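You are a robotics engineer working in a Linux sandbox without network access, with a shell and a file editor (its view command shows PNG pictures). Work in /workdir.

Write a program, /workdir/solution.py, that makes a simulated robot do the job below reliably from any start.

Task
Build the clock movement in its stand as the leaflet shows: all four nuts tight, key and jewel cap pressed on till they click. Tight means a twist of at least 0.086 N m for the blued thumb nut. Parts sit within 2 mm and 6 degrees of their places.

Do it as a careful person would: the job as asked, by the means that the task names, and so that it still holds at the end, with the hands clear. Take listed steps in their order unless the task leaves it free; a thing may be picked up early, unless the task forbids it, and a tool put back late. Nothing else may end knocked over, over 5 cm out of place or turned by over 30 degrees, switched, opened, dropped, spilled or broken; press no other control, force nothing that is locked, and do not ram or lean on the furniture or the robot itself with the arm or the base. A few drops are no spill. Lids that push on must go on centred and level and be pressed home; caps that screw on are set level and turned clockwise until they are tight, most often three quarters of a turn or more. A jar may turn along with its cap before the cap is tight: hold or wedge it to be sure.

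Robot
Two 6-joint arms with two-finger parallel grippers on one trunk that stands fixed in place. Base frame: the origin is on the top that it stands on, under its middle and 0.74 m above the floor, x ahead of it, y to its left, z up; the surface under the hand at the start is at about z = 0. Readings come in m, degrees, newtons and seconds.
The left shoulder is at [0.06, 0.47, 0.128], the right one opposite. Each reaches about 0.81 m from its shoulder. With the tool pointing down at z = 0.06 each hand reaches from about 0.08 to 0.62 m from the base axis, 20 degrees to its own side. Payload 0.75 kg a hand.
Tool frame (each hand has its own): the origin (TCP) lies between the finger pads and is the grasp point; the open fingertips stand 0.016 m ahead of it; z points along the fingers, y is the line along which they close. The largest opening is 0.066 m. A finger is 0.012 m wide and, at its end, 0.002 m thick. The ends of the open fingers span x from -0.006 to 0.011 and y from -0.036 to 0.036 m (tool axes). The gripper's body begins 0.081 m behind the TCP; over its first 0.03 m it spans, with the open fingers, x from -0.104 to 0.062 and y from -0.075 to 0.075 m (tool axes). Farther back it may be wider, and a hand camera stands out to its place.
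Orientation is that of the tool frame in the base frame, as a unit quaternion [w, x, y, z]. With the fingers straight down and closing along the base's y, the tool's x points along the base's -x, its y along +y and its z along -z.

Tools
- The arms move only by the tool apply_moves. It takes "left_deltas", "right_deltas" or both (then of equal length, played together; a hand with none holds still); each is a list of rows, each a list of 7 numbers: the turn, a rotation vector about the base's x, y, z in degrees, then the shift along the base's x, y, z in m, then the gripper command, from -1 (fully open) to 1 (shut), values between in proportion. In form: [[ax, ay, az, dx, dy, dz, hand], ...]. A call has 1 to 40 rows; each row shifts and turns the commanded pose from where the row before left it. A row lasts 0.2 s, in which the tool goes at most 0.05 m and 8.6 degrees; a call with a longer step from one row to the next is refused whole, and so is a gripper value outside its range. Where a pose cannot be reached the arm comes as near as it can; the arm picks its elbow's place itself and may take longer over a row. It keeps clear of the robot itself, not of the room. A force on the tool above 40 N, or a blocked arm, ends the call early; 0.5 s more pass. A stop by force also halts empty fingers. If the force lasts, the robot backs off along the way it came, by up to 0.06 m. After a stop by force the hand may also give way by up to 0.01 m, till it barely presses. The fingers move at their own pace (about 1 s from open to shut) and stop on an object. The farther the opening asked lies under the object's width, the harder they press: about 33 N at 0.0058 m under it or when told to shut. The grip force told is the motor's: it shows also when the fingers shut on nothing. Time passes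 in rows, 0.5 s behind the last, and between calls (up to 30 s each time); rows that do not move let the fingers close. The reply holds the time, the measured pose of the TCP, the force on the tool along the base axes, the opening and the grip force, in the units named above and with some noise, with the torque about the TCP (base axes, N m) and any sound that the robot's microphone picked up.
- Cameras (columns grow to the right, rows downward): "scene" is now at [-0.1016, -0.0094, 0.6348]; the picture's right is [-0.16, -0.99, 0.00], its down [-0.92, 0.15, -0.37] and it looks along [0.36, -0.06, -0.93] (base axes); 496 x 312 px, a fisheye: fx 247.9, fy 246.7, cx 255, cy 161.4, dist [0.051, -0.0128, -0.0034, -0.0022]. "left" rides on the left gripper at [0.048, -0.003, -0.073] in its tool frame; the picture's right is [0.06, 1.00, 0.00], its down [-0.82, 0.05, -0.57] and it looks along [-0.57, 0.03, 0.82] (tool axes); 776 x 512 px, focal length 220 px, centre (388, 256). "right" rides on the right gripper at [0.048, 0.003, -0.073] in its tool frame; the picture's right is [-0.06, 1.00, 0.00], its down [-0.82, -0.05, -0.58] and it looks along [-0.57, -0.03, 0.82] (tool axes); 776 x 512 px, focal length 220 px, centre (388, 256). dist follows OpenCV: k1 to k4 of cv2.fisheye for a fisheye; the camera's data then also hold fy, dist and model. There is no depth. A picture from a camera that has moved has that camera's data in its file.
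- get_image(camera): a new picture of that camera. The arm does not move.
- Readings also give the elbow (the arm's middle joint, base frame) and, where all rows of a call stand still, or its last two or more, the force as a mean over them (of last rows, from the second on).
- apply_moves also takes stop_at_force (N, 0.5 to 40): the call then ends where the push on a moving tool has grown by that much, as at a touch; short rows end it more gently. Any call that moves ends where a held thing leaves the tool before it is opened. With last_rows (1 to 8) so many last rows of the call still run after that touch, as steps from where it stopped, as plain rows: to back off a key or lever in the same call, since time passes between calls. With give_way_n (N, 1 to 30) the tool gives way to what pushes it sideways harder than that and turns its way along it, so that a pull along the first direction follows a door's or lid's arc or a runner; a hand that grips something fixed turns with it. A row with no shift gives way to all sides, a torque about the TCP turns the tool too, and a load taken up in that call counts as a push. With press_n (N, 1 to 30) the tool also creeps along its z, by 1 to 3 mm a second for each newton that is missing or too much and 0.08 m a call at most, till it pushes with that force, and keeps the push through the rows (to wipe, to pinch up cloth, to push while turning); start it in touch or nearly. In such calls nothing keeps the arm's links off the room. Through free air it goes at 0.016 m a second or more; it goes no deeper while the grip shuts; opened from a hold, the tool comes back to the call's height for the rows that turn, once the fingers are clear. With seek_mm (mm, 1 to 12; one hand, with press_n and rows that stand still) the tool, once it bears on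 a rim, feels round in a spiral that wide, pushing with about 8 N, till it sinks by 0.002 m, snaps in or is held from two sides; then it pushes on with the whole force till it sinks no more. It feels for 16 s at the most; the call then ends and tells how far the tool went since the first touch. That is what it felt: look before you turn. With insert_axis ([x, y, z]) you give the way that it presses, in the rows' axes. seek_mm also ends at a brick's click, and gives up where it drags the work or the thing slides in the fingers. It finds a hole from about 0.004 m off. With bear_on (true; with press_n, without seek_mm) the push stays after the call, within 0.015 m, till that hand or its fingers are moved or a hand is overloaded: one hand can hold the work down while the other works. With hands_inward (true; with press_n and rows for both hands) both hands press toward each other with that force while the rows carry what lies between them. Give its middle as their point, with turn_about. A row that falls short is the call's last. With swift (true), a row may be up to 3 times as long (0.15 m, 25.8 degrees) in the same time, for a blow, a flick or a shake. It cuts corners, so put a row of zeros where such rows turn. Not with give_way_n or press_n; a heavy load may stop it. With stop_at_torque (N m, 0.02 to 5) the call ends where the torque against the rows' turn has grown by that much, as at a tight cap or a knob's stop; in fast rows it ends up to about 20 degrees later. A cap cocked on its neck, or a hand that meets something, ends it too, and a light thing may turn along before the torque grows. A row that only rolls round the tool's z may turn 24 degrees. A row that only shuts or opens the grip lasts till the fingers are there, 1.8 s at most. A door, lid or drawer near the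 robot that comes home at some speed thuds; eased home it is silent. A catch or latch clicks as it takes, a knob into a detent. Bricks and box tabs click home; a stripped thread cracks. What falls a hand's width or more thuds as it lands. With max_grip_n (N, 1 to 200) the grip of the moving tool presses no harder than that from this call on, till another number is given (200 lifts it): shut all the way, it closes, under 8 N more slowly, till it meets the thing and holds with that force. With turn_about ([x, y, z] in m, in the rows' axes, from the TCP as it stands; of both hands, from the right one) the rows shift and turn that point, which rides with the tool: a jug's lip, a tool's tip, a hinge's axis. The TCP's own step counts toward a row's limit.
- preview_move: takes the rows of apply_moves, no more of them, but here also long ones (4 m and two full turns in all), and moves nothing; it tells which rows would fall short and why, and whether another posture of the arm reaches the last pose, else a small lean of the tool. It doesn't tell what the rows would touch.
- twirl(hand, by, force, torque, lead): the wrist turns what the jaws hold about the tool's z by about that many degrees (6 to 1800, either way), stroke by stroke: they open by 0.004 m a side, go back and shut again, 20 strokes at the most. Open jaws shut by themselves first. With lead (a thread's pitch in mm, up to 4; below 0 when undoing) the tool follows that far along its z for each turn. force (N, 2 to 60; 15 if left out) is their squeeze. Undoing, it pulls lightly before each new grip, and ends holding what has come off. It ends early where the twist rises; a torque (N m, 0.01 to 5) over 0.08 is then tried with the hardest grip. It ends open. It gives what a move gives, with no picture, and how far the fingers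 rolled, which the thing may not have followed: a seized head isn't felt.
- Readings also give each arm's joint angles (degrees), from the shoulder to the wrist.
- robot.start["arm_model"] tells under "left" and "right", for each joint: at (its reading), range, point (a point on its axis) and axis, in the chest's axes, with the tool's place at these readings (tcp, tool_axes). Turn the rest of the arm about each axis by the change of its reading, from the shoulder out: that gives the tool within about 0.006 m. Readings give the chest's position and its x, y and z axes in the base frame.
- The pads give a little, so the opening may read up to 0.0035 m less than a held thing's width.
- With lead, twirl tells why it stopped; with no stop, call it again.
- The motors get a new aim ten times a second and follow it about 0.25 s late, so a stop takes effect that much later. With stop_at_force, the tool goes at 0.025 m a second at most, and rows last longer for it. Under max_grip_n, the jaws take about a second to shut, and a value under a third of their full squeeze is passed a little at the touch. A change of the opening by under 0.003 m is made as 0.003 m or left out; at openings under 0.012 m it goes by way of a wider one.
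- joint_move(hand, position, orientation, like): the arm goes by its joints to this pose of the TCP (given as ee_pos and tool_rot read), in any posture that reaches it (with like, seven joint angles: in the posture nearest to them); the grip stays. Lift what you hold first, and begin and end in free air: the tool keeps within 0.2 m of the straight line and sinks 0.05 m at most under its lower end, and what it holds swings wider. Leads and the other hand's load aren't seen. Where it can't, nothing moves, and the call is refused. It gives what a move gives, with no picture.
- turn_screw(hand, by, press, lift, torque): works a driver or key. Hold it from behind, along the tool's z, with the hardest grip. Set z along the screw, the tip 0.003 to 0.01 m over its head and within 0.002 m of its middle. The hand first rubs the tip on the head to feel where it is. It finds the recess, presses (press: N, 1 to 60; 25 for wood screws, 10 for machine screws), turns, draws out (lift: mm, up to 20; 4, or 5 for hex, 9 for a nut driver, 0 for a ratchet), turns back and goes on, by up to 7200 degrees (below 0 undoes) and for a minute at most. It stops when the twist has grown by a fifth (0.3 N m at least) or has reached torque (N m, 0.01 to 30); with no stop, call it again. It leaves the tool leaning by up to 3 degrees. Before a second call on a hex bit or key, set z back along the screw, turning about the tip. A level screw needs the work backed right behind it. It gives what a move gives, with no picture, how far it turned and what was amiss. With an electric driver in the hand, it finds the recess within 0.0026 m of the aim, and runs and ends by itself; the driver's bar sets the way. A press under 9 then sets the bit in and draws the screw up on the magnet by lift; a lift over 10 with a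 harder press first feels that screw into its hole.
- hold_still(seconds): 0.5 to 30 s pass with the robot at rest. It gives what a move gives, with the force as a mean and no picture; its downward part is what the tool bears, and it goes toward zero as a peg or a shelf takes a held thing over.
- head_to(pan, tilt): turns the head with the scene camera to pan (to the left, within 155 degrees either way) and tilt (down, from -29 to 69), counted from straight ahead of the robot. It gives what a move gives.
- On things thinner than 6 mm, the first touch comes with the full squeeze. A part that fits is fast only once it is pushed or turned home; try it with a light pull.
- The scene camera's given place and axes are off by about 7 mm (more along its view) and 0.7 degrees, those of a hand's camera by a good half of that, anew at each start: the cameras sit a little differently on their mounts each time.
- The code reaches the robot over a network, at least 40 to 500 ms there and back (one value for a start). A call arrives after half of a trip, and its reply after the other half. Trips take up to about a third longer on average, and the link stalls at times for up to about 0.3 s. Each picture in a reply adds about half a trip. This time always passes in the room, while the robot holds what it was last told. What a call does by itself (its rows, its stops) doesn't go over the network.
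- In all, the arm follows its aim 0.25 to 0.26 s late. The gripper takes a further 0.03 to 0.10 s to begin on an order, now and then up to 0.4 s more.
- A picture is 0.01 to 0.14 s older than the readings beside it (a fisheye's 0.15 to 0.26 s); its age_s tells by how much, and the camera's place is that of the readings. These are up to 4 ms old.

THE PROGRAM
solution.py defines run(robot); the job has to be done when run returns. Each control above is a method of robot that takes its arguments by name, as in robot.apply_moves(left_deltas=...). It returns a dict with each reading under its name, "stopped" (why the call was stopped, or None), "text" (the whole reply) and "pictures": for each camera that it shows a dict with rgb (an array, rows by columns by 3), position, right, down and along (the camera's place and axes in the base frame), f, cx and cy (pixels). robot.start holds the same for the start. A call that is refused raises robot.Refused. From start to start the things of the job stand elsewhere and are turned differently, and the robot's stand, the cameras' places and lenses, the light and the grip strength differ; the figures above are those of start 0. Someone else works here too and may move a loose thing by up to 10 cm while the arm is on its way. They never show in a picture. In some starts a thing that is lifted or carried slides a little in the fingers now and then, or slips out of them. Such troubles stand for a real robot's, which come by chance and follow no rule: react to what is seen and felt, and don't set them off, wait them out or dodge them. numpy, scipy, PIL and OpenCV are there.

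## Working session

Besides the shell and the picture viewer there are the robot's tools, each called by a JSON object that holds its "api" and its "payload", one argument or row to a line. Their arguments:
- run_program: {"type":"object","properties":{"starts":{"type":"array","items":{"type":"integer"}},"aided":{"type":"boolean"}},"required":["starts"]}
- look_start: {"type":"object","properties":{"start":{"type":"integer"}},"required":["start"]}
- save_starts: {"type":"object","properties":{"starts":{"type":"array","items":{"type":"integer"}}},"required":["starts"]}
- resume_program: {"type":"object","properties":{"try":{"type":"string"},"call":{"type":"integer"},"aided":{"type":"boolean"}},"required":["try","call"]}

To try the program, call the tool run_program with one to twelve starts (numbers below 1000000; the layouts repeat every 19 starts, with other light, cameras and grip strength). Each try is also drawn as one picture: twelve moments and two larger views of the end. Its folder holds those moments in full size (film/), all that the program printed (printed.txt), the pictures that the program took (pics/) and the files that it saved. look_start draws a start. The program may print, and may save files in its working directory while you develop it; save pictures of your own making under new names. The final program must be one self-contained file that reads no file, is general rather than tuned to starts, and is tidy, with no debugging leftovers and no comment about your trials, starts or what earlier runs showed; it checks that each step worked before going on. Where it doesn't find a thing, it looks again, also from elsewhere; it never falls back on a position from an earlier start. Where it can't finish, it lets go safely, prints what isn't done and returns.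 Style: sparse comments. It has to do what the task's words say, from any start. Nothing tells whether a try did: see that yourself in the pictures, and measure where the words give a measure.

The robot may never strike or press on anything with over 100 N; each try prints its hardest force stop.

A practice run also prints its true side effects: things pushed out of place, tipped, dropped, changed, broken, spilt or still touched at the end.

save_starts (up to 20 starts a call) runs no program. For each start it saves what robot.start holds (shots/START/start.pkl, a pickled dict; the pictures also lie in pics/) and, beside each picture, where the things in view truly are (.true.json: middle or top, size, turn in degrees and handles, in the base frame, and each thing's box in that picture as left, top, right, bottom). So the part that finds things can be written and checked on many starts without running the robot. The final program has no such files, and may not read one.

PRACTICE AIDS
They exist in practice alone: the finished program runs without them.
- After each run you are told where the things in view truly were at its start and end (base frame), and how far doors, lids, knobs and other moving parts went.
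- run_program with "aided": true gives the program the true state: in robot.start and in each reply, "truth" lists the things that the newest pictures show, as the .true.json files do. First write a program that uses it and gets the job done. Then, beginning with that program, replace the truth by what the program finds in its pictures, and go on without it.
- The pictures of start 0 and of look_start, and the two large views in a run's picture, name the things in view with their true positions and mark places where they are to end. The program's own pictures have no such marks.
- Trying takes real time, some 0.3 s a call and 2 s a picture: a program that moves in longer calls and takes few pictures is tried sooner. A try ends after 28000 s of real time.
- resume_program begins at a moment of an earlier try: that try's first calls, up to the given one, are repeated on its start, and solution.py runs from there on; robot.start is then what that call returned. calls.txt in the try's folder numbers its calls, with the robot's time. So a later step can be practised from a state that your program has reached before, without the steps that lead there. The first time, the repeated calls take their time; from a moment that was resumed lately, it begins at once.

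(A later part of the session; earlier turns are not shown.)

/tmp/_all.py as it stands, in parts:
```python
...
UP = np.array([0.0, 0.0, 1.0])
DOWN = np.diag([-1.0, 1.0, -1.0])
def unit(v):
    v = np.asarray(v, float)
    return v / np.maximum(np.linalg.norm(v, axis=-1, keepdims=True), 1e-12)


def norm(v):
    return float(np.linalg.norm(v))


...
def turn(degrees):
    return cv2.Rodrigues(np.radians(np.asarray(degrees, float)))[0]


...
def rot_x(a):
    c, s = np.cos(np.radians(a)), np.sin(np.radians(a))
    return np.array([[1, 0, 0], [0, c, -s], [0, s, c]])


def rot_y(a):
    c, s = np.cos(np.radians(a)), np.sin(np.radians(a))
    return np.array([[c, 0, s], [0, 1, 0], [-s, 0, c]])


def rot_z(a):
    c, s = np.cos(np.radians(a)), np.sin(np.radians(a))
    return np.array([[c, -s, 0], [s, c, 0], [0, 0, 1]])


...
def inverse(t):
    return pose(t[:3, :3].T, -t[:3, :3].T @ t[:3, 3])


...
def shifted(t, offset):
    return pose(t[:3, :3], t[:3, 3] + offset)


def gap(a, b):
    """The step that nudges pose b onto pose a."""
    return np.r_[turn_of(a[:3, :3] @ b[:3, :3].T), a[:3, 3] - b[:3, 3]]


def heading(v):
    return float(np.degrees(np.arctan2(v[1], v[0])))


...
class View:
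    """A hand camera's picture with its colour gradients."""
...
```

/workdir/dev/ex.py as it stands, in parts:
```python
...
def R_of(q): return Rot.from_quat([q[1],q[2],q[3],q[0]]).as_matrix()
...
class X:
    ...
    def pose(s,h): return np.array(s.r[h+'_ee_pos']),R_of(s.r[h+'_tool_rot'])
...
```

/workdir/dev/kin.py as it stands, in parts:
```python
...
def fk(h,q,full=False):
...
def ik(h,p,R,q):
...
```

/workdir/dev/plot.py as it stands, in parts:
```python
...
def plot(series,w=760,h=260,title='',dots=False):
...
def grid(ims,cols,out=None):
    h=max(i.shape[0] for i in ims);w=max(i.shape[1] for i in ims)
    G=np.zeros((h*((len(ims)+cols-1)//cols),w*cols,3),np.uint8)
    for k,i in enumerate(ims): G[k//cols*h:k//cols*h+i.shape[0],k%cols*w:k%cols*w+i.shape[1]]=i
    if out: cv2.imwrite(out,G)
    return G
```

```bash
cd /workdir; cat dev/ex.py dev/kin.py dev/load.py dev/c1.py dev/c2.py show.py; cat solution.py
```

```text
import numpy as np, os, sys, time, pickle
from scipy.spatial.transform import Rotation as Rot
np.set_printoptions(precision=4,suppress=True,linewidth=200)
def R_of(q): return Rot.from_quat([q[1],q[2],q[3],q[0]]).as_matrix()
DOWN=np.diag([-1.,1,-1])
def rot(ax,a): return Rot.from_euler(ax,a,degrees=True).as_matrix()
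class X:
    def __init__(s,robot):
        s.robot=robot;s.r=robot.start;s.log=[];s.g={'left':-1,'right':-1};s.n=0
    def pose(s,h): return np.array(s.r[h+'_ee_pos']),R_of(s.r[h+'_tool_rot'])
    def rows(s,h,rows,**k):
        s.r=s.robot.apply_moves(**{h+'_deltas':[[float(v) for v in r] for r in rows]},**k)
        s.log.append(('move',h,rows,k,{a:b for a,b in s.r.items() if a!='pictures'}))
        return s.r
    def go(s,h,p,R,g=None,step=0.03,v=False,**k):
        if g is not None: s.g[h]=g
        p0,R0=s.pose(h)
        rv=np.degrees(Rot.from_matrix(R@R0.T).as_rotvec());d=np.array(p)-p0
        n=int(max(np.linalg.norm(rv)/8,np.linalg.norm(d)/step))+1
        r=s.rows(h,[list(rv/n)+list(d/n)+[s.g[h]]]*n,**k)
        e=np.array(r[h+'_ee_pos'])-p
        if v or np.linalg.norm(e)>0.02: print('go',p,'->',r[h+'_ee_pos'],np.degrees(Rot.from_matrix(R@R_of(r[h+'_tool_rot']).T).as_rotvec()).round(2),r['stopped'],r['time_s'])
        return r
    def pic(s,h,tag=''):
        r=s.robot.get_image(camera=h);p=r['pictures'][h]
        s.log.append(('pic',h,tag,p,{a:b for a,b in s.r.items() if a!='pictures'},r.get('truth')))
        return p
    def save(s):
        pickle.dump((s.robot.start,s.log),open('log.pkl','wb'))
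from kin import *
CAM=np.array([0.048,0,-0.073])
def toolR(h,p,yaw=0,pitch=0,roll=0):
    return rot('z',yaw)@rot('y',-pitch)@rot('x',roll)@DOWN
def reach(h,p,R):
    sg=1 if h=='right' else -1
    w=np.array(p)-0.2*R[:,2]-[0.06,-0.47*sg,0.128]
    return 0.2<np.linalg.norm(w)<0.595
def lookpose(P,R,d,row=150):
    u=np.array([-0.57,0,0.82])+np.array([-0.82,0,-0.57])*(row-256)/220;u/=np.linalg.norm(u)
    return np.array(P)-R@(CAM+d*u)
import numpy as np
from scipy.spatial.transform import Rotation as Rot
def Rx(a): c,s=np.cos(a),np.sin(a); return np.array([[1,0,0],[0,c,-s],[0,s,c]])
def Ry(a): c,s=np.cos(a),np.sin(a); return np.array([[c,0,s],[0,1,0],[-s,0,c]])
def Rz(a): c,s=np.cos(a),np.sin(a); return np.array([[c,-s,0],[s,c,0],[0,0,1]])
T0=np.array([[0,0,1.],[0,-1,0],[1,0,0]])
def fk(h,q,full=False):
    sg=1 if h=='right' else -1
    q=np.radians(q)
    p=np.array([0.06,-0.47*sg,0.128]);R=Rz(sg*q[0]);P=[p];A=[np.array([0,0,sg])]
    P.append(p);A.append(R[:,1]);R=R@Ry(q[1]);p=p+R@[0.06,0,0.3]
    P.append(p);A.append(R[:,1]);R=R@Ry(q[2]-np.pi/2);p=p+R@[0.3,0,0]
    P.append(p);A.append(sg*R[:,0]);R=R@Rx(sg*q[3])
    P.append(p);A.append(R[:,1]);R=R@Ry(q[4])
    P.append(p);A.append(sg*R[:,0]);R=R@Rx(sg*q[5]);p=p+R@[0.2,0,0]
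    R=R@np.array([[0,0,1.],[0,1,0],[-1,0,0]])
    if full:
        J=np.array([np.r_[np.cross(a,p-o),a] for a,o in zip(A,P)]).T
        return p,R,J
    return p,R
def ik(h,p,R,q):
    q=np.array(q,float)
    for i in range(20):
        p0,R0,J=fk(h,q,True)
        e=np.r_[p-p0,Rot.from_matrix(R@R0.T).as_rotvec()]
        q+=np.degrees(np.linalg.solve(J.T@J+1e-9*np.eye(6),J.T@e))
        if np.abs(e).max()<1e-8: break
    return q
import glob,sys,pickle
sys.path.insert(0,'/workdir/dev')
_src=''.join(open(f).read()+'\n\n' for f in sorted(glob.glob('/workdir/src/*.py')))
open('/tmp/_all.py','w').write(_src)
exec(compile(_src,'/tmp/_all.py','exec'))
from plot import plot,grid
np.set_printoptions(precision=2,suppress=True,linewidth=200)
def draw(view,items,scale=3,box=None,label='',reach=2,size=None):
    """items: list of (shape,pose)"""
    outs=[view.outline(s,w) for s,w in items]
    if box is None:
        uv=np.vstack([o[2] for o in outs])
        if len(uv)==0: uv=np.array([[388,200.]])
        lo=uv.min(0)-10;hi=uv.max(0)+10
        if size: c=(lo+hi)/2;r=(hi-lo).max()/2;lo,hi=c-r,c+r
        box=(*lo,*hi)
    x0,y0,x1,y1=[int(v) for v in box]
    if size: scale=size/max(x1-x0,y1-y0)
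    M=np.array([[scale,0,-(x0-.5)*scale-.5],[0,scale,-(y0-.5)*scale-.5]],float)
    im=cv2.warpAffine(view.rgb[...,::-1].copy(),M,(int((x1-x0)*scale),int((y1-y0)*scale)),flags=cv2.INTER_CUBIC)
    for (s,w),(keep,_,uv,n,wt) in zip(items,outs):
        if not len(keep): continue
        off,cl=view.nearest_edges(uv,n,s.rows[keep,11],reach)
        for p,o,c in zip(uv,off,cl):
            q=(M[:,:2]@p+M[:,2])
            cv2.circle(im,(int(q[0]*16),int(q[1]*16)),16,(0,255,0) if abs(o)<.8 and c>.4 else (255,0,255),-1,cv2.LINE_AA,4)
    cv2.putText(im,label,(3,14),0,0.5,(0,0,0),3);cv2.putText(im,label,(3,14),0,0.5,(0,255,255));return im
def calibrate(build,g,views,poses,free,rounds=4,prior=None,lens=False,reach=2.0,verbose=True,sig=2.0):
    g=dict(g);g0=dict(g);poses=list(poses)
    for it in range(rounds):
        S=build(g);V=[build({**g,k:g[k]+1e-4}) for k in free];n=len(free)+2*lens
        H=np.eye(n)/sig**2;b=np.zeros(n);b[:len(free)]=[(g0[k]-g[k])/sig**2 for k in free];sc=[]
        if lens:H[-2,-2]=H[-1,-1]=1e-3
        for i,v in enumerate(views):
            pr=prior(i) if prior else (None,None)
            F=fit(S,[v],poses[i],pr[0],pr[1],reaches=(reach+.5,reach,1.5));poses[i]=w=F.pose;sc.append(F.score)
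            keep,pts,uv,nm,wt=v.outline(S,w);off,cl=v.nearest_edges(uv,nm,S.rows[keep,11],reach)
            tc=inverse(v.pose)@w;eye=inverse(tc)[:3,3]
            Jg=[((v.pixels(apply(tc,s.seen_from(eye)[0][keep]))-uv)*nm).sum(1)/1e-4 for s in V]
            if lens: d=(uv-v.centre);Jg+=[(d*nm).sum(1)/v.f,(d*nm).sum(1)*(d**2).sum(1)/v.f**2/100]
            P=S.seen_from(eye)[0][keep]
            Jp=[((v.project(apply(nudged(w,e*1e-4),P))-uv)*nm).sum(1)/1e-4 for e in np.eye(6)]
            Jg=np.array(Jg).T;Jp=np.array(Jp).T;W=wt*cl/(1+(off/(.35*reach))**2)
            A=Jp.T@(Jp*W[:,None])+(pr[0] if pr[0] is not None else np.eye(6)*1e-4);B=Jp.T@(Jg*W[:,None]);K=np.linalg.solve(A,B)
            gp=Jp.T@(W*off)-(pr[0]@gap(w,pr[1]) if pr[0] is not None else 0)
            H+=Jg.T@(Jg*W[:,None])-B.T@K;b+=Jg.T@(W*off)-K.T@gp
        d=np.linalg.solve(H,b)
        for k,e in zip(free,d): g[k]+=e
    sd=np.sqrt(np.diag(np.linalg.inv(H)))
    if verbose: print(' '.join(f'{k}={g[k]:.2f}({s:.2f})' for k,s in zip(free,sd)),'lens' if lens else '',d[len(free):],'score',np.round(sc,2))
    return g,poses
import sys;sys.path.insert(0,'/workdir/dev')
from load import *
st,log=pickle.load(open('runs/005_start0/log.pkl','rb'))
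pics=[l for l in log if l[0]=='pic']
def build(g):
    s=Shape(2.0);a,b,r=g['a'],g['b'],g['r']
    for k in (-1,1):
        s.line((-a+r,k*b,0),(a-r,k*b,0),(0,k,0),sign=1);s.line((k*a,-b+r,0),(k*a,b-r,0),(k,0,0),sign=1)
        s.line((-80,k*g['sb'],g['sz']),(80,k*g['sb'],g['sz']),(0,k,0),weight=.5);s.line((k*g['sa'],-44,g['sz']),(k*g['sa'],44,g['sz']),(k,0,0),weight=.5)
    for (i,j),a0 in zip(((1,1),(-1,1),(-1,-1),(1,-1)),(0,90,180,270)): s.ring(r,0,(i*(a-r),j*(b-r)),(a0,a0+90),sign=1)
    P=[((g['x0'],0),g['r0'],g['h0'],g['t0'])]+[((g[f'x{i}'],0),g['r1'],g['h1'] if i<5 else g['h5'],g['t1']) for i in range(1,6)]
    P+=[((g[x],k*g['ys']),g['rs'],g['hs'],g['ts']) for x in('xa','xb') for k in(-1,1)]
    for k,(at,r,h,t) in enumerate(P):
        s.wall(r,1,38,at,sign=-1).solid(r,0,h-1.5,at).solid(t,0,h,at).ring(r,0,at,sign=-1).ring(t,h,at,sign=1,weight=2)
        if k>5: s.wall(g['rt'],45,49,at)
    return s
g=dict(a=78,b=42,r=8,sa=88,sb=50,sz=-4,x0=-51.7,x1=-22.6,x2=2.6,x3=24.9,x4=44.4,x5=64.2,ys=33.5,xa=-51.7,xb=13.9,h0=62,h1=42,h5=56,hs=53,r0=2.2,r1=1.2,rs=2.,rt=2.4,t0=1.4,t1=.7,ts=1.5)
W=pose(rot_z(-90),(290,0,24));S=build(g)
def dark(v):
    m=(cv2.blur(v.rgb.max(2),(5,5))<55).astype(np.uint8);m[:185]=0;v.blocked=cv2.dilate(cv2.morphologyEx(m,cv2.MORPH_OPEN,np.ones((9,9))),np.ones((7,7)))
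views=[];poses=[];idx=[]
O=Shape(2.0);O.rows=S.rows[(S.rows[:,11]==1)&(S.rows[:,2]==0)]
for i,l in enumerate(pics[:57]):
    v=View(l[3]);dark(v);best=None
    pv=[np.zeros(3)]+[np.array([x,y,0]) for x in(-3,3) for y in(-3,3)]
    for d in pv:
        c=v.read;w=c@pose(turn(c[:3,:3].T@d))@inverse(c)@W
        F=fit(O,[v],w,spread(3,30),reaches=(25,18,12,8,5,3,2))
        F=fit(S,[v],F.pose,spread(5,30),reaches=(4,3,2,2))
        if best is None or F.score>best.score: best=F
    print(i,round(best.score,2),round(best.seen,2),end='; ')
    if best.score>.45 and best.seen>.45: views.append(v);poses.append(best.pose);idx.append(i)
print()
g,poses=calibrate(build,g,views,poses,[k for k in g if k not in('a',)],rounds=6)
g,poses=calibrate(build,g,views,poses,[k for k in g if k not in('a',)],rounds=1,lens=True,reach=1.5)
S=build(g)
grid([draw(views[k],[(S,poses[k])],size=760,label=str(idx[k])) for k in (1,6,10,25)],2,'v/a.png')
pickle.dump((idx,poses,g),open('dev/c1.pkl','wb'))
import sys;sys.path.insert(0,'/workdir/dev')
from load import *
import kin
from ex import R_of
st,log=pickle.load(open('runs/005_start0/log.pkl','rb'))
pics=[l for l in log if l[0]=='pic']
idx,poses,g=pickle.load(open('dev/c1.pkl','rb'))
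W=pose(rot_z(-90),(290,0,24))
for h in ('right','left'):
    D=[]
    for i,w in zip(idx,poses):
        l=pics[i]
        if l[1]!=h: continue
        v=View(l[3]);true=W@inverse(w)@v.read;r=l[4]
        tool=pose(R_of(r[h+'_tool_rot']),np.array(r[h+'_ee_pos'])*1000)
        q=np.delete(r[h+'_joint angles'],2);M=inverse(tool)@v.read
        D.append((q,v.read,true,M,tool,norm(true[:3,3]-W[:3,3])))
    M=pose(Rotation.from_matrix([d[3][:3,:3] for d in D]).mean().as_matrix(),np.mean([d[3][:3,3] for d in D],0));print(M.round(4).tolist(),np.std([gap(d[3],M) for d in D],0))
    print('FK-tool',np.mean([gap(pose(kin.fk(h,d[0])[1],kin.fk(h,d[0])[0]*1000),d[4]) for d in D],0),np.std([gap(pose(kin.fk(h,d[0])[1],kin.fk(h,d[0])[0]*1000),d[4]) for d in D],0))
    for d in D[::3]: print(d[0],gap(d[2]@inverse(M),d[4]),round(d[5]))
    def model(x,d,use):
        q,read=d[:2];p,R,J=kin.fk(h,q,True)
        tau=np.array([0,J[2,1]-0.2*0,J[2,2],J[2,3],J[2,4],0]) 
        pw=p-0.2*R[:,2];c=p-0.11*R[:,2]
        # lever of a weight at the hand and at the wrist
        lev=lambda pt:(J[:3]+np.cross(J[3:].T,pt-p).T)[2]
        dq=x[0:6]+('c' in use)*x[6:12]*lev(c)/0.3+('b' in use)*x[24:30]*np.tanh(lev(c)/0.01)
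        p2,R2=kin.fk(h,q+dq);E=pose(R2,p2*1000)@inverse(pose(R,p*1000))
        return pose(turn(x[12:15]),x[15:18])@E@read@pose(turn(x[18:21]),x[21:24])
    for use in ('','c','cb'):
        def res(x): return np.r_[np.concatenate([gap(model(x,d,use),d[2])*[3,3,3,1,1,1]*(150/d[5])**2 for d in D]),x[:12]/6,x[12:15]/[.1,.1,1],x[15:18]/[2,2,.5],x[18:21]/2,x[21:24]/10,x[24:]/2]
        s=least_squares(res,np.zeros(30),loss='soft_l1');x=s.x
        e=np.array([gap(model(x,d,use),d[2]) for d in D if d[5]<200])
        print(h,repr(use),'rms',e.std(0),'\n  off',x[:6],'comp',x[6:12],'bl',x[24:],'\n  base',x[12:18],'mount',x[18:24])
import sys
from PIL import Image
# usage: show.py out scale cols rot [crop=l,t,r,b] files...
out=sys.argv[1];sc=float(sys.argv[2]);cols=int(sys.argv[3]);rot=int(sys.argv[4]);fs=sys.argv[5:];crop=None
if fs[0].startswith('crop='): crop=tuple(map(int,fs[0][5:].split(',')));fs=fs[1:]
from PIL import ImageDraw
ims=[]
for f in fs:
    m=Image.open(f).convert('RGB')
    if crop: m=m.crop(crop)
    if rot: m=m.rotate(rot,expand=True)
    m=m.resize((int(m.width*sc),int(m.height*sc)),Image.LANCZOS)
    ImageDraw.Draw(m).text((2,2),f.split('/')[-1][:-4],fill=(255,255,0))
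    ims.append(m)
w=max(m.width for m in ims);h=max(m.height for m in ims)
W=Image.new('RGB',(w*cols,h*((len(ims)+cols-1)//cols)))
for i,m in enumerate(ims): W.paste(m,((i%cols)*w,(i//cols)*h))
W.save(out)
import sys; sys.path.insert(0,'/workdir/dev')
from ex import *
def run(robot):
    x=X(robot);h='right'
    x.go('left',[0.25,0.3,0.25],DOWN)
    p=[0.28,-0.06,0.13]
    x.go(h,p,toolR(h,p,75,20),v=True)
    q=np.delete(x.r[h+'_joint angles'],2).astype(float);out=[]
    def st(j,d,n=1):
        p0,R0=fk(h,q);q[j]+=d;p1,R1=fk(h,q)
        r=x.rows(h,[list(np.degrees(Rot.from_matrix(R1@R0.T).as_rotvec())/n)+list((p1-p0)/n)+[-1]]*n)
        P=robot.get_image(camera=h)['pictures'][h]
        out.append((j,q.copy(),{k:v for k,v in r.items() if k!='pictures'},{k:v for k,v in P.items() if k!='rgb'}))
    for j,s in ((0,0.04),(1,0.1),(2,0.08),(3,0.06),(4,0.06)):
        st(j,s*20)
        for i in range(6): st(j,s/2)
        for i in range(2): st(j,0)
        for i in range(22): st(j,-s)
        for i in range(2): st(j,0)
        for d in (15,2,2,-15,-2,-2,6,0,0): st(j,s*d)
    pickle.dump(out,open('out.pkl','wb'))
```

View /workdir/start0/pics/000_scene.png

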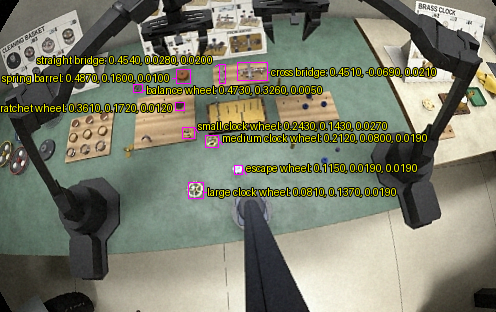

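```bash
cd /workdir; ls runs/005_start0 runs/005_start0/pics | head -20; cat > dev/t1.py <<'E'
import sys;sys.path.insert(0,'/workdir/dev')
from load import *
st,log=pickle.load(open('runs/005_start0/log.pkl','rb'))
pics=[l for l in log if l[0]=='pic']
ims=[pics[i][3]['rgb'][...,::-1].copy() for i in (3,10,62,103)]
grid(ims,2,'v/a.png')
E
python dev/t1.py; cat dev/plot.py
```

```text
runs/005_start0:
calls.txt
film
film.png
log.pkl
pics
printed.txt
solution.py

runs/005_start0/pics:
000_left.json
000_left.png
000_right.json
000_right.png
000_scene.json
000_scene.png
003_right.json
003_right.png
006_right.json
006_right.png
import numpy as np,cv2
COL=[(255,0,0),(0,150,0),(0,0,255),(200,0,200),(0,170,170),(120,120,0),(0,0,0),(255,128,0)]
def plot(series,w=760,h=260,title='',dots=False):
    im=np.full((h,w,3),255,np.uint8)
    S=[(np.arange(len(s)),np.asarray(s,float)) if not isinstance(s,tuple) else (np.asarray(s[0],float),np.asarray(s[1],float)) for s in series]
    xs=np.concatenate([s[0] for s in S]);ys=np.concatenate([s[1] for s in S])
    x0,x1,y0,y1=np.nanmin(xs),np.nanmax(xs),np.nanmin(ys),np.nanmax(ys)
    if y1==y0:y1+=1
    if x1==x0:x1+=1
    X=lambda x:(45+(x-x0)/(x1-x0)*(w-55));Y=lambda y:(h-18-(y-y0)/(y1-y0)*(h-34))
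    def ticks(a,b):
        st=10**np.floor(np.log10((b-a)/3));st*=[k for k in (1,2,5,10) if (b-a)/(st*k)<8][0];return np.arange(np.ceil(a/st)*st,b+1e-9,st)
    for t in ticks(y0,y1):
        cv2.line(im,(45,int(Y(t))),(w,int(Y(t))),(220,220,220));cv2.putText(im,'%.3g'%round(t,9),(0,int(Y(t))+4),0,0.38,(0,0,0))
    for t in ticks(x0,x1):
        cv2.line(im,(int(X(t)),0),(int(X(t)),h-16),(220,220,220));cv2.putText(im,'%.3g'%round(t,9),(int(X(t))-8,h-4),0,0.38,(0,0,0))
    for (x,y),c in zip(S,COL*5):
        ok=np.isfinite(y);p=np.c_[X(x[ok]),Y(y[ok])].astype(np.int32)
        if not dots: cv2.polylines(im,[p],False,c[::-1],1,cv2.LINE_AA)
        for a in p: cv2.circle(im,tuple(map(int,a)),2,c[::-1],-1)
    cv2.putText(im,title,(50,12),0,0.45,(0,0,0));return im
def grid(ims,cols,out=None):
    h=max(i.shape[0] for i in ims);w=max(i.shape[1] for i in ims)
    G=np.zeros((h*((len(ims)+cols-1)//cols),w*cols,3),np.uint8)
    for k,i in enumerate(ims): G[k//cols*h:k//cols*h+i.shape[0],k%cols*w:k%cols*w+i.shape[1]]=i
    if out: cv2.imwrite(out,G)
    return G
```

View /workdir/v/a.png

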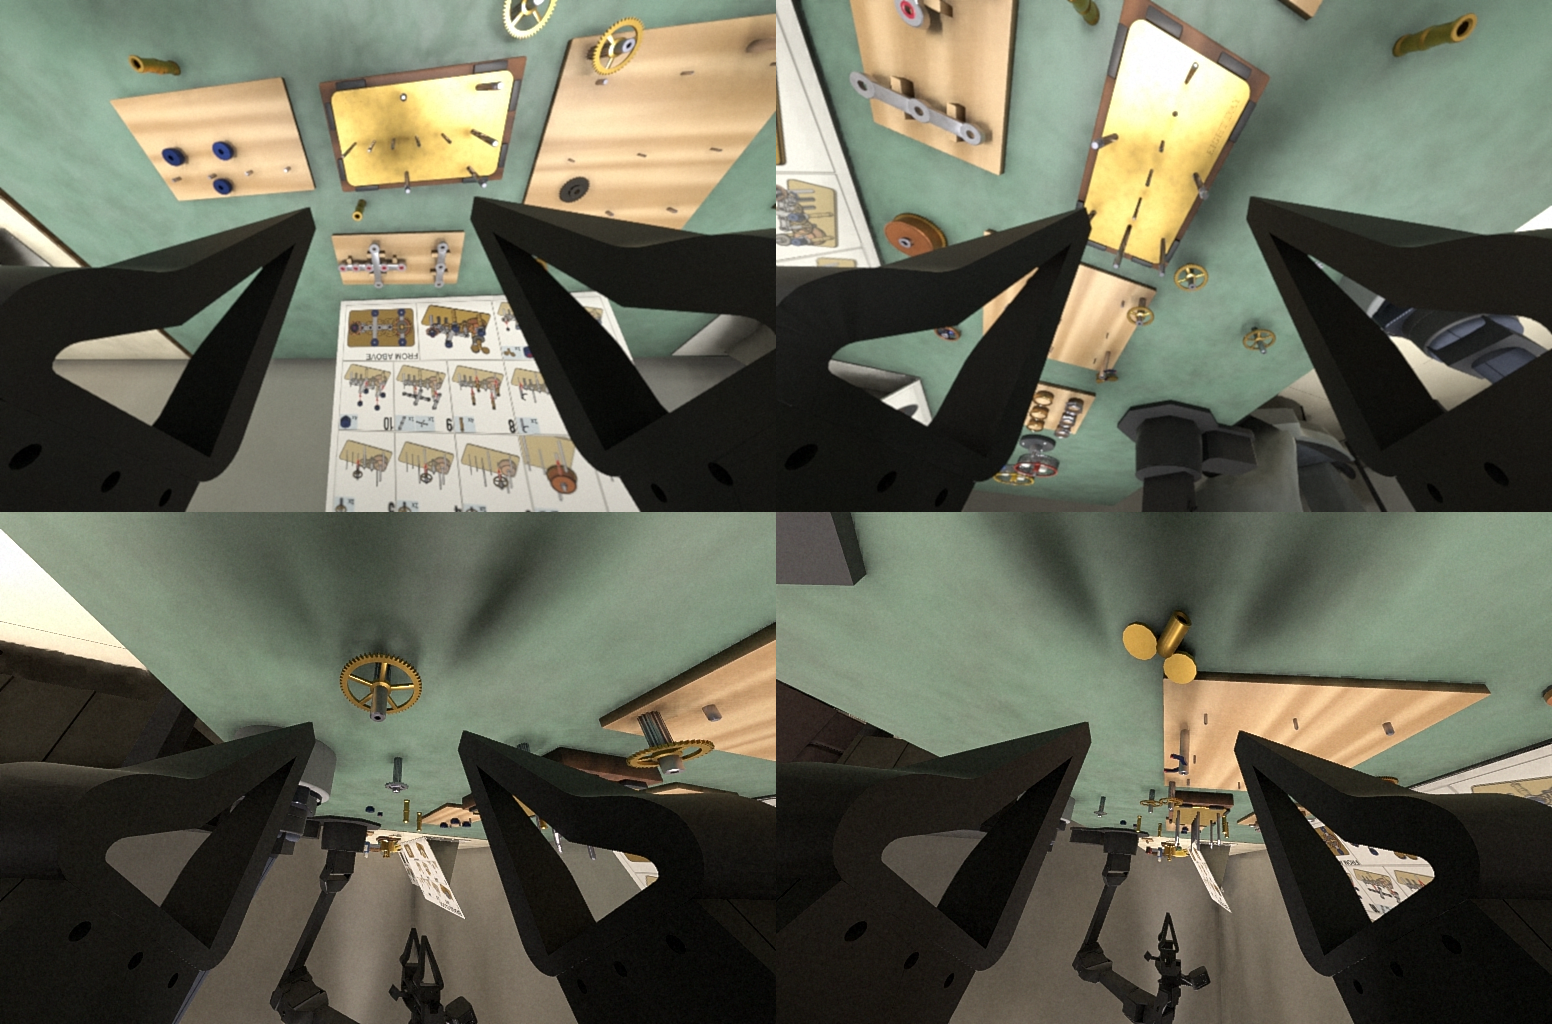

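```bash
cd /workdir; cat > dev/t1.py <<'E'
import sys;sys.path.insert(0,'/workdir/dev')
from load import *
import kin
from ex import R_of
out=pickle.load(open('runs/006_start0/out.pkl','rb'))
h='right'
print(out[0][2]['text'])
Q=[];C=[]
for j,qc,r,P in out:
    q=kin.ik(h,np.array(r[h+'_ee_pos']),R_of(r[h+'_tool_rot']),np.delete(r[h+'_joint angles'],2))
    Q.append(np.delete(r[h+'_joint angles'],2));C.append(qc)
Q=np.array(Q);C=np.array(C)
ims=[plot([C[:,k]-C[0,k],Q[:,k]-C[0,k]],title='q%d cmd(red) read(green)'%(k+1),h=300) for k in range(6)]
grid(ims,2,'v/a.png')
E
python dev/t1.py
```

```text
time_s: 6.3
left_ee_pos: [0.2514, 0.2988, 0.2555]
left_tool_rot: [0.001, 0.001, 1.0, -0.003]
left_force: [4.8, -4.6, 2.0]
left_torque: [-0.11, -0.23, 0.05]
left_width: 0.066
left_grip_force: 0.1
left_joint angles: [41.7, -19.4, 0.0, 104.8, 0.2, 94.3, 41.6]
left_elbow: [0.0281, 0.4991, 0.431]
right_ee_pos: [0.2739, -0.0586, 0.1338]
right_tool_rot: [0.132, -0.603, 0.778, 0.114]
right_force: [-0.5, -1.5, 3.2]
right_torque: [-0.03, 0.07, 0.01]
right_width: 0.066
right_grip_force: 0.1
right_joint angles: [59.8, 10.4, 0.0, 97.3, 7.9, 53.6, -19.5]
right_elbow: [0.117, -0.373, 0.4119]
right joints allow a turn about the tool's z of: [190.0, -150.0]
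chest position: [0.0001, -0.0001, 0.128]
chest axes: [[1.0, 0.0, 0.0], [0.0, 1.0, 0.0], [0.0, 0.0, 1.0]]
head pan, tilt: [-9.2, 68.5]
```

View /workdir/v/a.png

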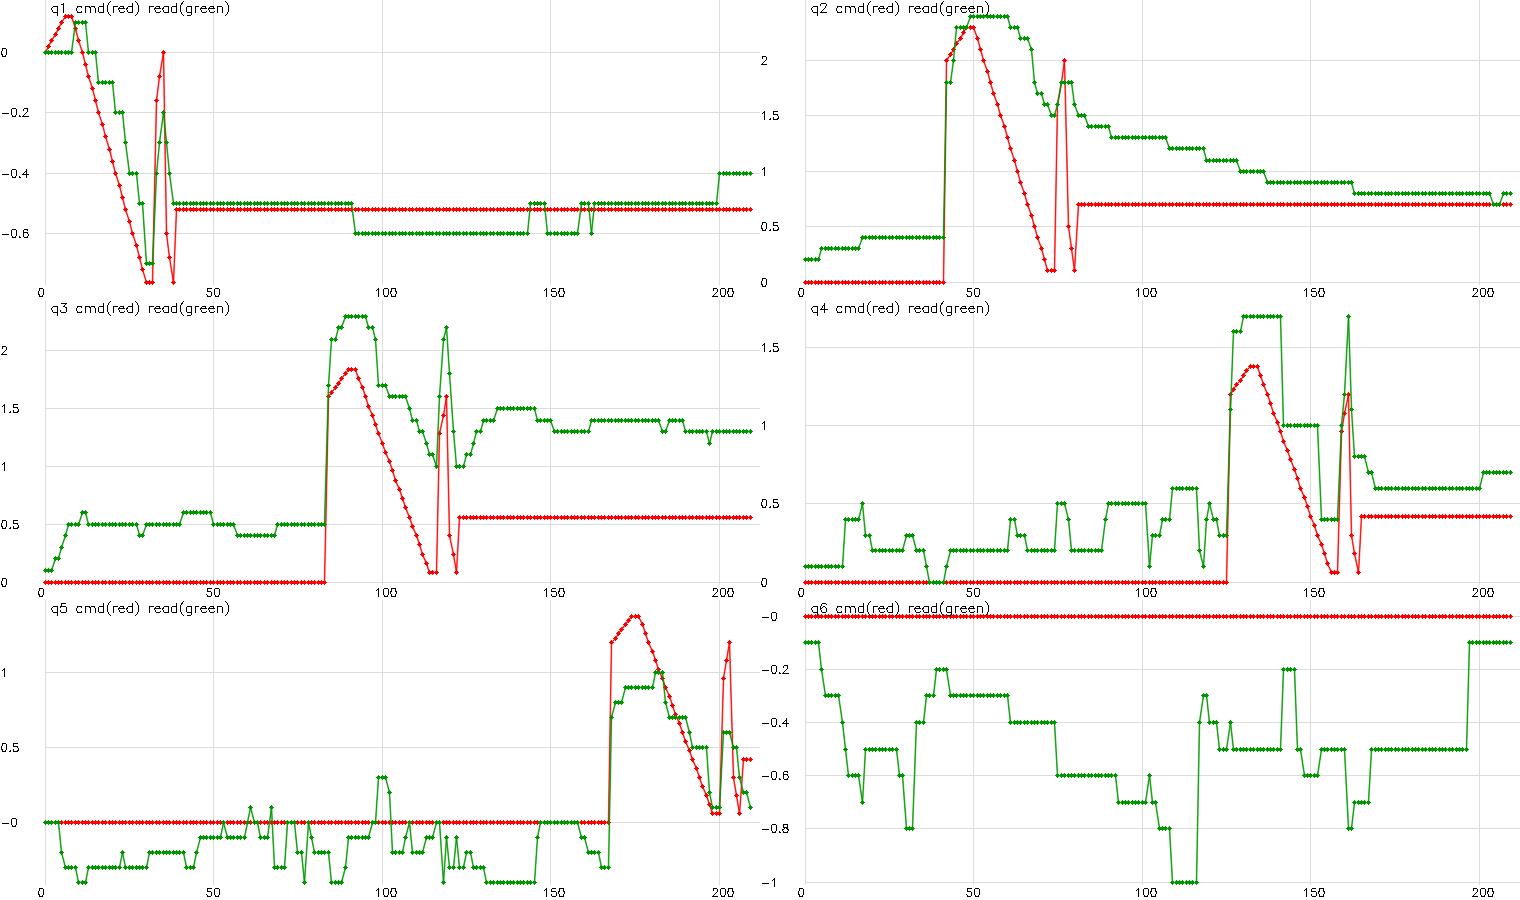

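```bash
cd /workdir; cat > dev/t1.py <<'E'
import sys;sys.path.insert(0,'/workdir/dev')
from load import *
import kin
from ex import R_of
out=pickle.load(open('runs/006_start0/out.pkl','rb'))
h='right'
Q=[];C=[];T=[]
r=out[0][2]
M=pose([[-0.0598,-0.8164,-0.5744],[0.9982,-0.0484,-0.035],[0.0008,-0.5754,0.8178]],(47.6,3.3,-73.3));M[:3,:3]=Rotation.from_matrix(M[:3,:3]).as_matrix()
for j,qc,r,P in out:
    cam=pose(Rotation.from_matrix(np.c_[P['right'],P['down'],P['along']]).as_matrix(),np.array(P['position'])*1000)@inverse(M)
    q=kin.ik(h,cam[:3,3]/1000,cam[:3,:3],np.delete(r[h+'_joint angles'],2))
    J=kin.fk(h,q,True)[2]
    T.append(-J.T@np.r_[r[h+'_force'],r[h+'_torque']])
    Q.append(q);C.append(qc)
Q=np.array(Q);C=np.array(C);T=np.array(T)
ims=[]
for k,kp in enumerate((4,4,4,.7,.7,.5)):
    ims.append(plot([C[:,k]-C[0,k],Q[:,k]-C[0,k],T[:,k]/kp-1],title='q%d cmd(red) read(green) torque/%g-1(blue)'%(k+1,kp),h=330))
grid(ims,2,'v/a.png')
E
python dev/t1.py
```

```text
(no output)
```

View /workdir/v/a.png

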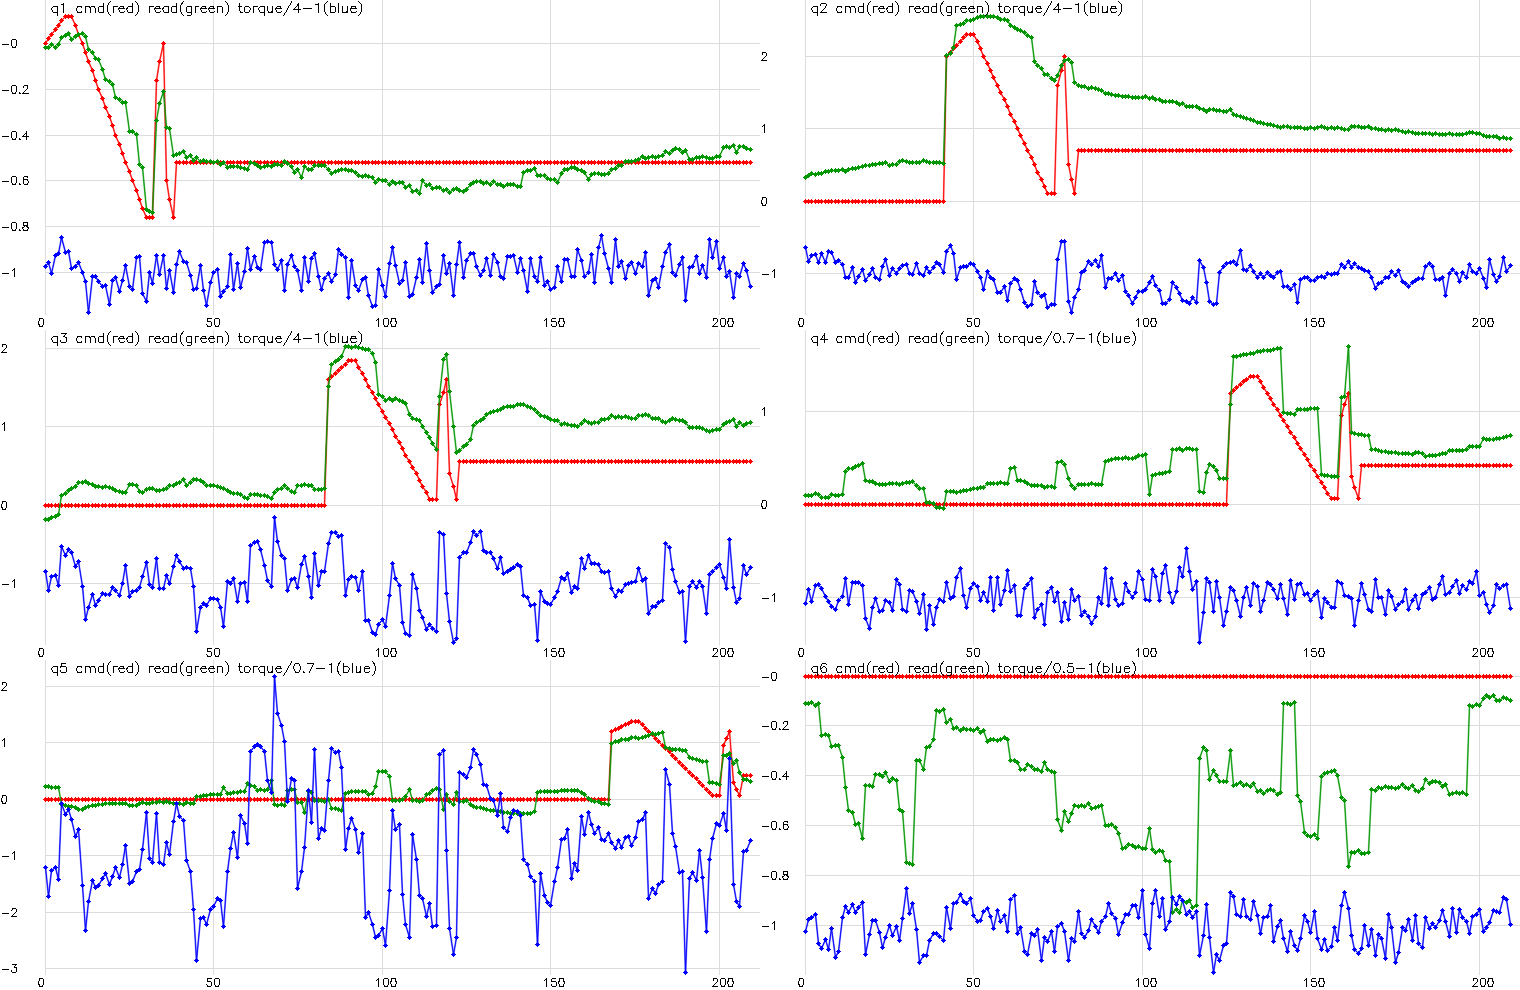

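```bash
cd /workdir; cat > src/c_arm.py <<'E'
JOINT_LOW = np.array([-170, -100, 8, -170, 8, -170])
JOINT_HIGH = np.array([170, 66, 172, 170, 122, 170])
LENS = {side: pose(Rotation.from_matrix([[-0.06 * side, -0.8163, -0.5745], [0.9982, -0.049 * side, -0.0344 * side],
                                         [0, -0.5755, 0.8178]]).as_matrix(), (47.7, 3.25 * side, -73.3))
        for side in (1, -1)}


def shoulder(side):
    return np.array([60.0, -470.0 * side, 128.0])


def chain(side, q):
    """The tool's pose for six joint angles, with each joint's axis and a point on it."""
    top = shoulder(side)
    base = rot_z(side * q[0])
    upper = base @ rot_y(q[1])
    elbow = top + upper @ [60, 0, 300]
    fore = upper @ rot_y(q[2] - 90)
    wrist = elbow + fore[:, 0] * 300
    rolled = fore @ rot_x(side * q[3])
    hand = rolled @ rot_y(q[4]) @ rot_x(side * q[5])
    axes = np.array([side * UP, base[:, 1], base[:, 1], side * fore[:, 0], rolled[:, 1], side * hand[:, 0]])
    tool = pose(np.c_[-hand[:, 2], hand[:, 1], hand[:, 0]], wrist + 200 * hand[:, 0])
    return tool, axes, np.array([top, top, elbow, wrist, wrist, wrist])


def forward(side, q):
    return chain(side, q)[0]


def joints_for(side, tool, longest=598.0):
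    """Joint angles that reach a tool pose with the elbow up, or None."""
    x, y, z = tool[:3, 3] - 200 * tool[:3, 2] - shoulder(side)
    out, upper = np.hypot(x, y), np.hypot(60, 300)
    span = np.hypot(out, z)
    if not 190 < span < longest:
        return None
    rise = np.arctan2(z, out) + np.arccos((upper ** 2 + span ** 2 - 300 ** 2) / (2 * upper * span))
    dip = np.degrees(np.arctan2(upper * np.sin(rise) - z, out - upper * np.cos(rise)))
    swivel, lean = heading((x, y)), np.degrees(np.arctan2(300, 60) - rise)
    hand = (rot_z(swivel) @ rot_y(dip)).T @ np.c_[tool[:3, 2], tool[:3, 1], -tool[:3, 0]]
    q = np.array([side * swivel, lean, dip + 90 - lean, side * heading((-hand[2, 0], hand[1, 0])),
                  np.degrees(np.arccos(np.clip(hand[0, 0], -1, 1))), side * heading((hand[0, 2], hand[0, 1]))])
    return q if np.all((q > JOINT_LOW) & (q < JOINT_HIGH)) else None


def hand_axes(yaw, pitch=0.0, roll=0.0):
    """Tool axes with the fingers leaning by pitch toward the heading yaw and the camera behind them."""
    return rot_z(yaw) @ rot_y(-pitch) @ rot_x(roll) @ DOWN


class Arm:
    """One arm, moved and read in calibrated coordinates (mm, degrees)."""

    def __init__(self, robot, name, on_reply):
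        self.robot, self.name, self.on_reply = robot, name, on_reply
        self.side = 1 if name == "right" else -1
        self.errors = np.zeros(12)
        self.grip = -1.0
        self.take(robot.start)

    def take(self, reply):
        w, x, y, z = reply[self.name + "_tool_rot"]
        self.read = pose(Rotation.from_quat([x, y, z, w]).as_matrix(), np.array(reply[self.name + "_ee_pos"]) * 1000)
        self.q = np.delete(reply[self.name + "_joint angles"], 2).astype(float)
        self.width = reply[self.name + "_width"] * 1000
        self.force = np.array(reply[self.name + "_force"])
        self.torque = np.array(reply[self.name + "_torque"])
        self.stopped, self.text = reply.get("stopped"), reply.get("text", "")

    def correction(self, q):
        return forward(self.side, q + self.errors[:6]) @ inverse(forward(self.side, q))

    @property
    def mount_error(self):
        return pose(turn(self.errors[6:9]), self.errors[9:])

    @property
    def lens(self):
        return LENS[self.side] @ self.mount_error

    @property
    def tool(self):
        return self.correction(self.q) @ self.read

    def place(self, view):
        view.pose = self.correction(view.q) @ view.read @ self.mount_error
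        return view

    def as_read(self, target):
        q = joints_for(self.side, target, 605)
        return inverse(self.correction(self.q if q is None else q - self.errors[:6])) @ target

    def call(self, control, **arguments):
        self.on_reply(getattr(self.robot, control)(**arguments))

    def rows(self, steps, **options):
        for first in range(0, len(steps), 40):
            rows = [[*map(float, s[:3]), *(float(v) / 1000 for v in s[3:]), self.grip] for s in steps[first:first + 40]]
            self.call("apply_moves", **{self.name + "_deltas": rows}, **options)
            if self.stopped:
                return False
        return True

    def steps_through(self, targets, speed=30.0, turning=8.0):
        steps, last = [], self.read
        for target in map(self.as_read, targets):
            step = gap(target, last)
            n = int(max(norm(step[:3]) / turning, norm(step[3:]) / speed)) + 1
            steps += [step / n] * n
            last = target
        return steps

    def line(self, *targets, speed=30.0, rest=0, **options):
        return self.rows(self.steps_through(targets, speed) + [np.zeros(6)] * rest, **options)

    def sweep(self, target):
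        """Goes to a pose along a joint-space path that sinks no lower than its lower end."""
        goal = joints_for(self.side, target, 605)
        if goal is None:
            return False
        begin, floor = self.q + self.errors[:6], min(self.tool[2, 3], target[2, 3])
        n = int(np.abs(goal - begin).max() / 4) + 1
        path = [forward(self.side, begin + (goal - begin) * (k + 1) / n) for k in range(n)]
        return self.line(*[shifted(p, UP * max(0, floor - p[2, 3])) for p in path], speed=45)

    def set_opening(self, width, **options):
        self.grip = float(np.clip(1 - width / 33, -1, 1))
        self.rows([np.zeros(6)], **options)

    def look(self):
        view = View(self.robot.get_image(camera=self.name)["pictures"][self.name])
        view.arm, view.q, view.width = self, self.q, self.width
        return self.place(view)
E
cat > dev/t1.py <<'E'
import sys;sys.path.insert(0,'/workdir/dev')
from load import *
import kin
rng=np.random.default_rng(0)
for side,h in((1,'right'),(-1,'left')):
    for i in range(4):
        q=rng.uniform([-60,-30,50,-60,20,-160],[90,50,120,60,110,160])
        T=forward(side,q);p,R=kin.fk(h,q);print(gap(T,pose(R,p*1000)),joints_for(side,T)-q if joints_for(side,T) is not None else None)
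E
python dev/t1.py
cat > dev/rig.py <<'E'
import sys;sys.path.insert(0,'/workdir/dev')
from load import *
class Rig:
    def __init__(s,robot,known=True):
        s.robot=robot;s.arms=[Arm(robot,n,s.reply) for n in('right','left')];s.R,s.L=s.arms;s.log=[]
        if known:
            s.R.errors=np.array([0.85,0.38,-0.85,-2.78,1.11,2.94,0.06,-0.29,0.19,-0.95,2.92,6.75])
            s.L.errors=np.array([-1.3,-0.14,0.2,1.45,1.84,1.6,0.2,0.1,-0.22,-0.12,0.06,-1.54])
    def reply(s,r):
        s.last=r
        for a in s.arms:a.take(r)
    def pic(s,a,tag=''):
        r=s.robot.get_image(camera=a.name);s.truth=r.get('truth')
        s.log.append(dict(tag=tag,arm=a.name,pic=r['pictures'][a.name],truth=r.get('truth'),state={b.name:dict(q=b.q,read=b.read,width=b.width,errors=b.errors.copy()) for b in s.arms}))
        v=View(r['pictures'][a.name]);v.arm,v.q,v.width=a,a.q,a.width
        return a.place(v)
    def save(s): pickle.dump(s.log,open('log.pkl','wb'))
class Fake:
    def __init__(s,name,st):
        s.a=Arm.__new__(Arm);a=s.a;a.name=name;a.side=1 if name=='right' else -1;a.__dict__.update(st)
def arm_of(e,name=None):
    name=name or e['arm'];return Fake(name,e['state'][name]).a
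def view_of(e):
    a=arm_of(e);v=View(e['pic']);v.arm,v.q,v.width=a,a.q,a.width
    return a.place(v)
def aim(a,P,R,d,row=150):
    u=a.lens[:3,:3]@unit([0,(row-256)/220,1])
    return pose(R,np.array(P,float)-R@(a.lens[:3,3]+d*u))
E
cat > solution.py <<'E'
import sys; sys.path.insert(0,'/workdir/dev')
from rig import *
def run(robot):
    g=Rig(robot);R,L=g.R,g.L
    R.sweep(pose(hand_axes(50),(300,-300,220)))
    for a,p,yaw in ((L,(330,200,70),-50),(R,(290,0,130),70)):
        a.sweep(pose(hand_axes(yaw,10),(p[0],p[1],200)));a.line(pose(hand_axes(yaw,10),p),rest=2)
        for w in (66,50,36,24,12,6,0,66):
            a.set_opening(w);g.pic(a,'fing');print(a.name,w,a.width,g.last['time_s'])
        a.line(pose(hand_axes(yaw,10),(p[0],p[1],200)))
        a.sweep(pose(hand_axes(50*a.side),(300,-330*a.side,220)))
    # the left camera looks at the right gripper
    for yaw in (90,45,0,135,180,-60):
        R.sweep(pose(hand_axes(yaw),(300,-20,170)))
        R.set_opening(30)
        for k,(P,d,pitch) in enumerate((((300,-20,230),200,50),((300,-20,175),150,45))):
            T=aim(L,P,hand_axes(-70,pitch),d,170);ok=L.sweep(T);L.rows([np.zeros(6)]*2);g.pic(L,'body')
            print(yaw,k,ok,L.stopped,gap(T,L.tool))
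        L.sweep(pose(hand_axes(-60,40),(230,200,220)))
    L.sweep(pose(hand_axes(-50),(300,330,220)))
    g.save()
    rng=np.random.default_rng(1);out=[]
    Z=np.zeros(6)
    for method in 'ABCD':
        for trial in range(6):
            p=np.array([rng.uniform(200,300),rng.uniform(-150,0),150]);T=pose(hand_axes(heading(p-shoulder(1))+rng.uniform(-30,30),rng.uniform(0,30)),p)
            R.sweep(shifted(T,UP*30));R.line(shifted(T,UP*10),speed=8);tr=[]
            for it in range(6):
                e=gap(T,R.tool)
                if method=='A': R.rows([e*[.5,.5,.5,1,1,.6],Z])
                if method=='B': R.rows([np.r_[e[:3]*.7,e[3:5],e[5]+14]/1,Z]+[np.array([0,0,0,0,0,-3.5])]*4+[Z])
                if method=='C':
                    ph=np.arange(1,11);amp=np.r_[5*(1-ph/10)];path=np.c_[np.zeros((10,3)),amp*.6*np.cos(ph*2.2),amp*.6*np.sin(ph*2.2),amp*1.5*np.cos(ph*np.pi)]+e*[.7,.7,.7,1,1,1]
                    R.rows(list(np.diff(np.vstack([Z,path]),axis=0))+[Z])
                if method=='D': R.rows([e*[0,0,0,.6,.6,.5],Z,Z,Z])
                tr.append(gap(R.tool,T))
            for it in range(3):
                R.rows([np.array([0,0,0,0,0,-1.5])]*2);tr.append(gap(R.tool,T))
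            out.append((method,T,np.array(tr)))
    pickle.dump(out,open('out.pkl','wb'))
E
```

```text
[0. 0. 0. 0. 0. 0.] [-0.  0. -0.  0.  0. -0.]
[ 0.  0.  0.  0. -0.  0.] [ 0.  0. -0.  0.  0.  0.]
[ 0. -0. -0.  0.  0.  0.] [ 0. -0.  0.  0.  0. -0.]
[0. 0. 0. 0. 0. 0.] [-0. -0.  0.  0.  0. -0.]
[ 0.  0.  0.  0. -0. -0.] [ 0.  0. -0.  0. -0.  0.]
[-0. -0.  0.  0.  0.  0.] [ 0.  0. -0. -0.  0.  0.]
[-0.  0.  0. -0.  0. -0.] [ 0. -0.  0.  0.  0.  0.]
[-0. -0.  0.  0.  0.  0.] [ 0.  0.  0. -0. -0.  0.]
```

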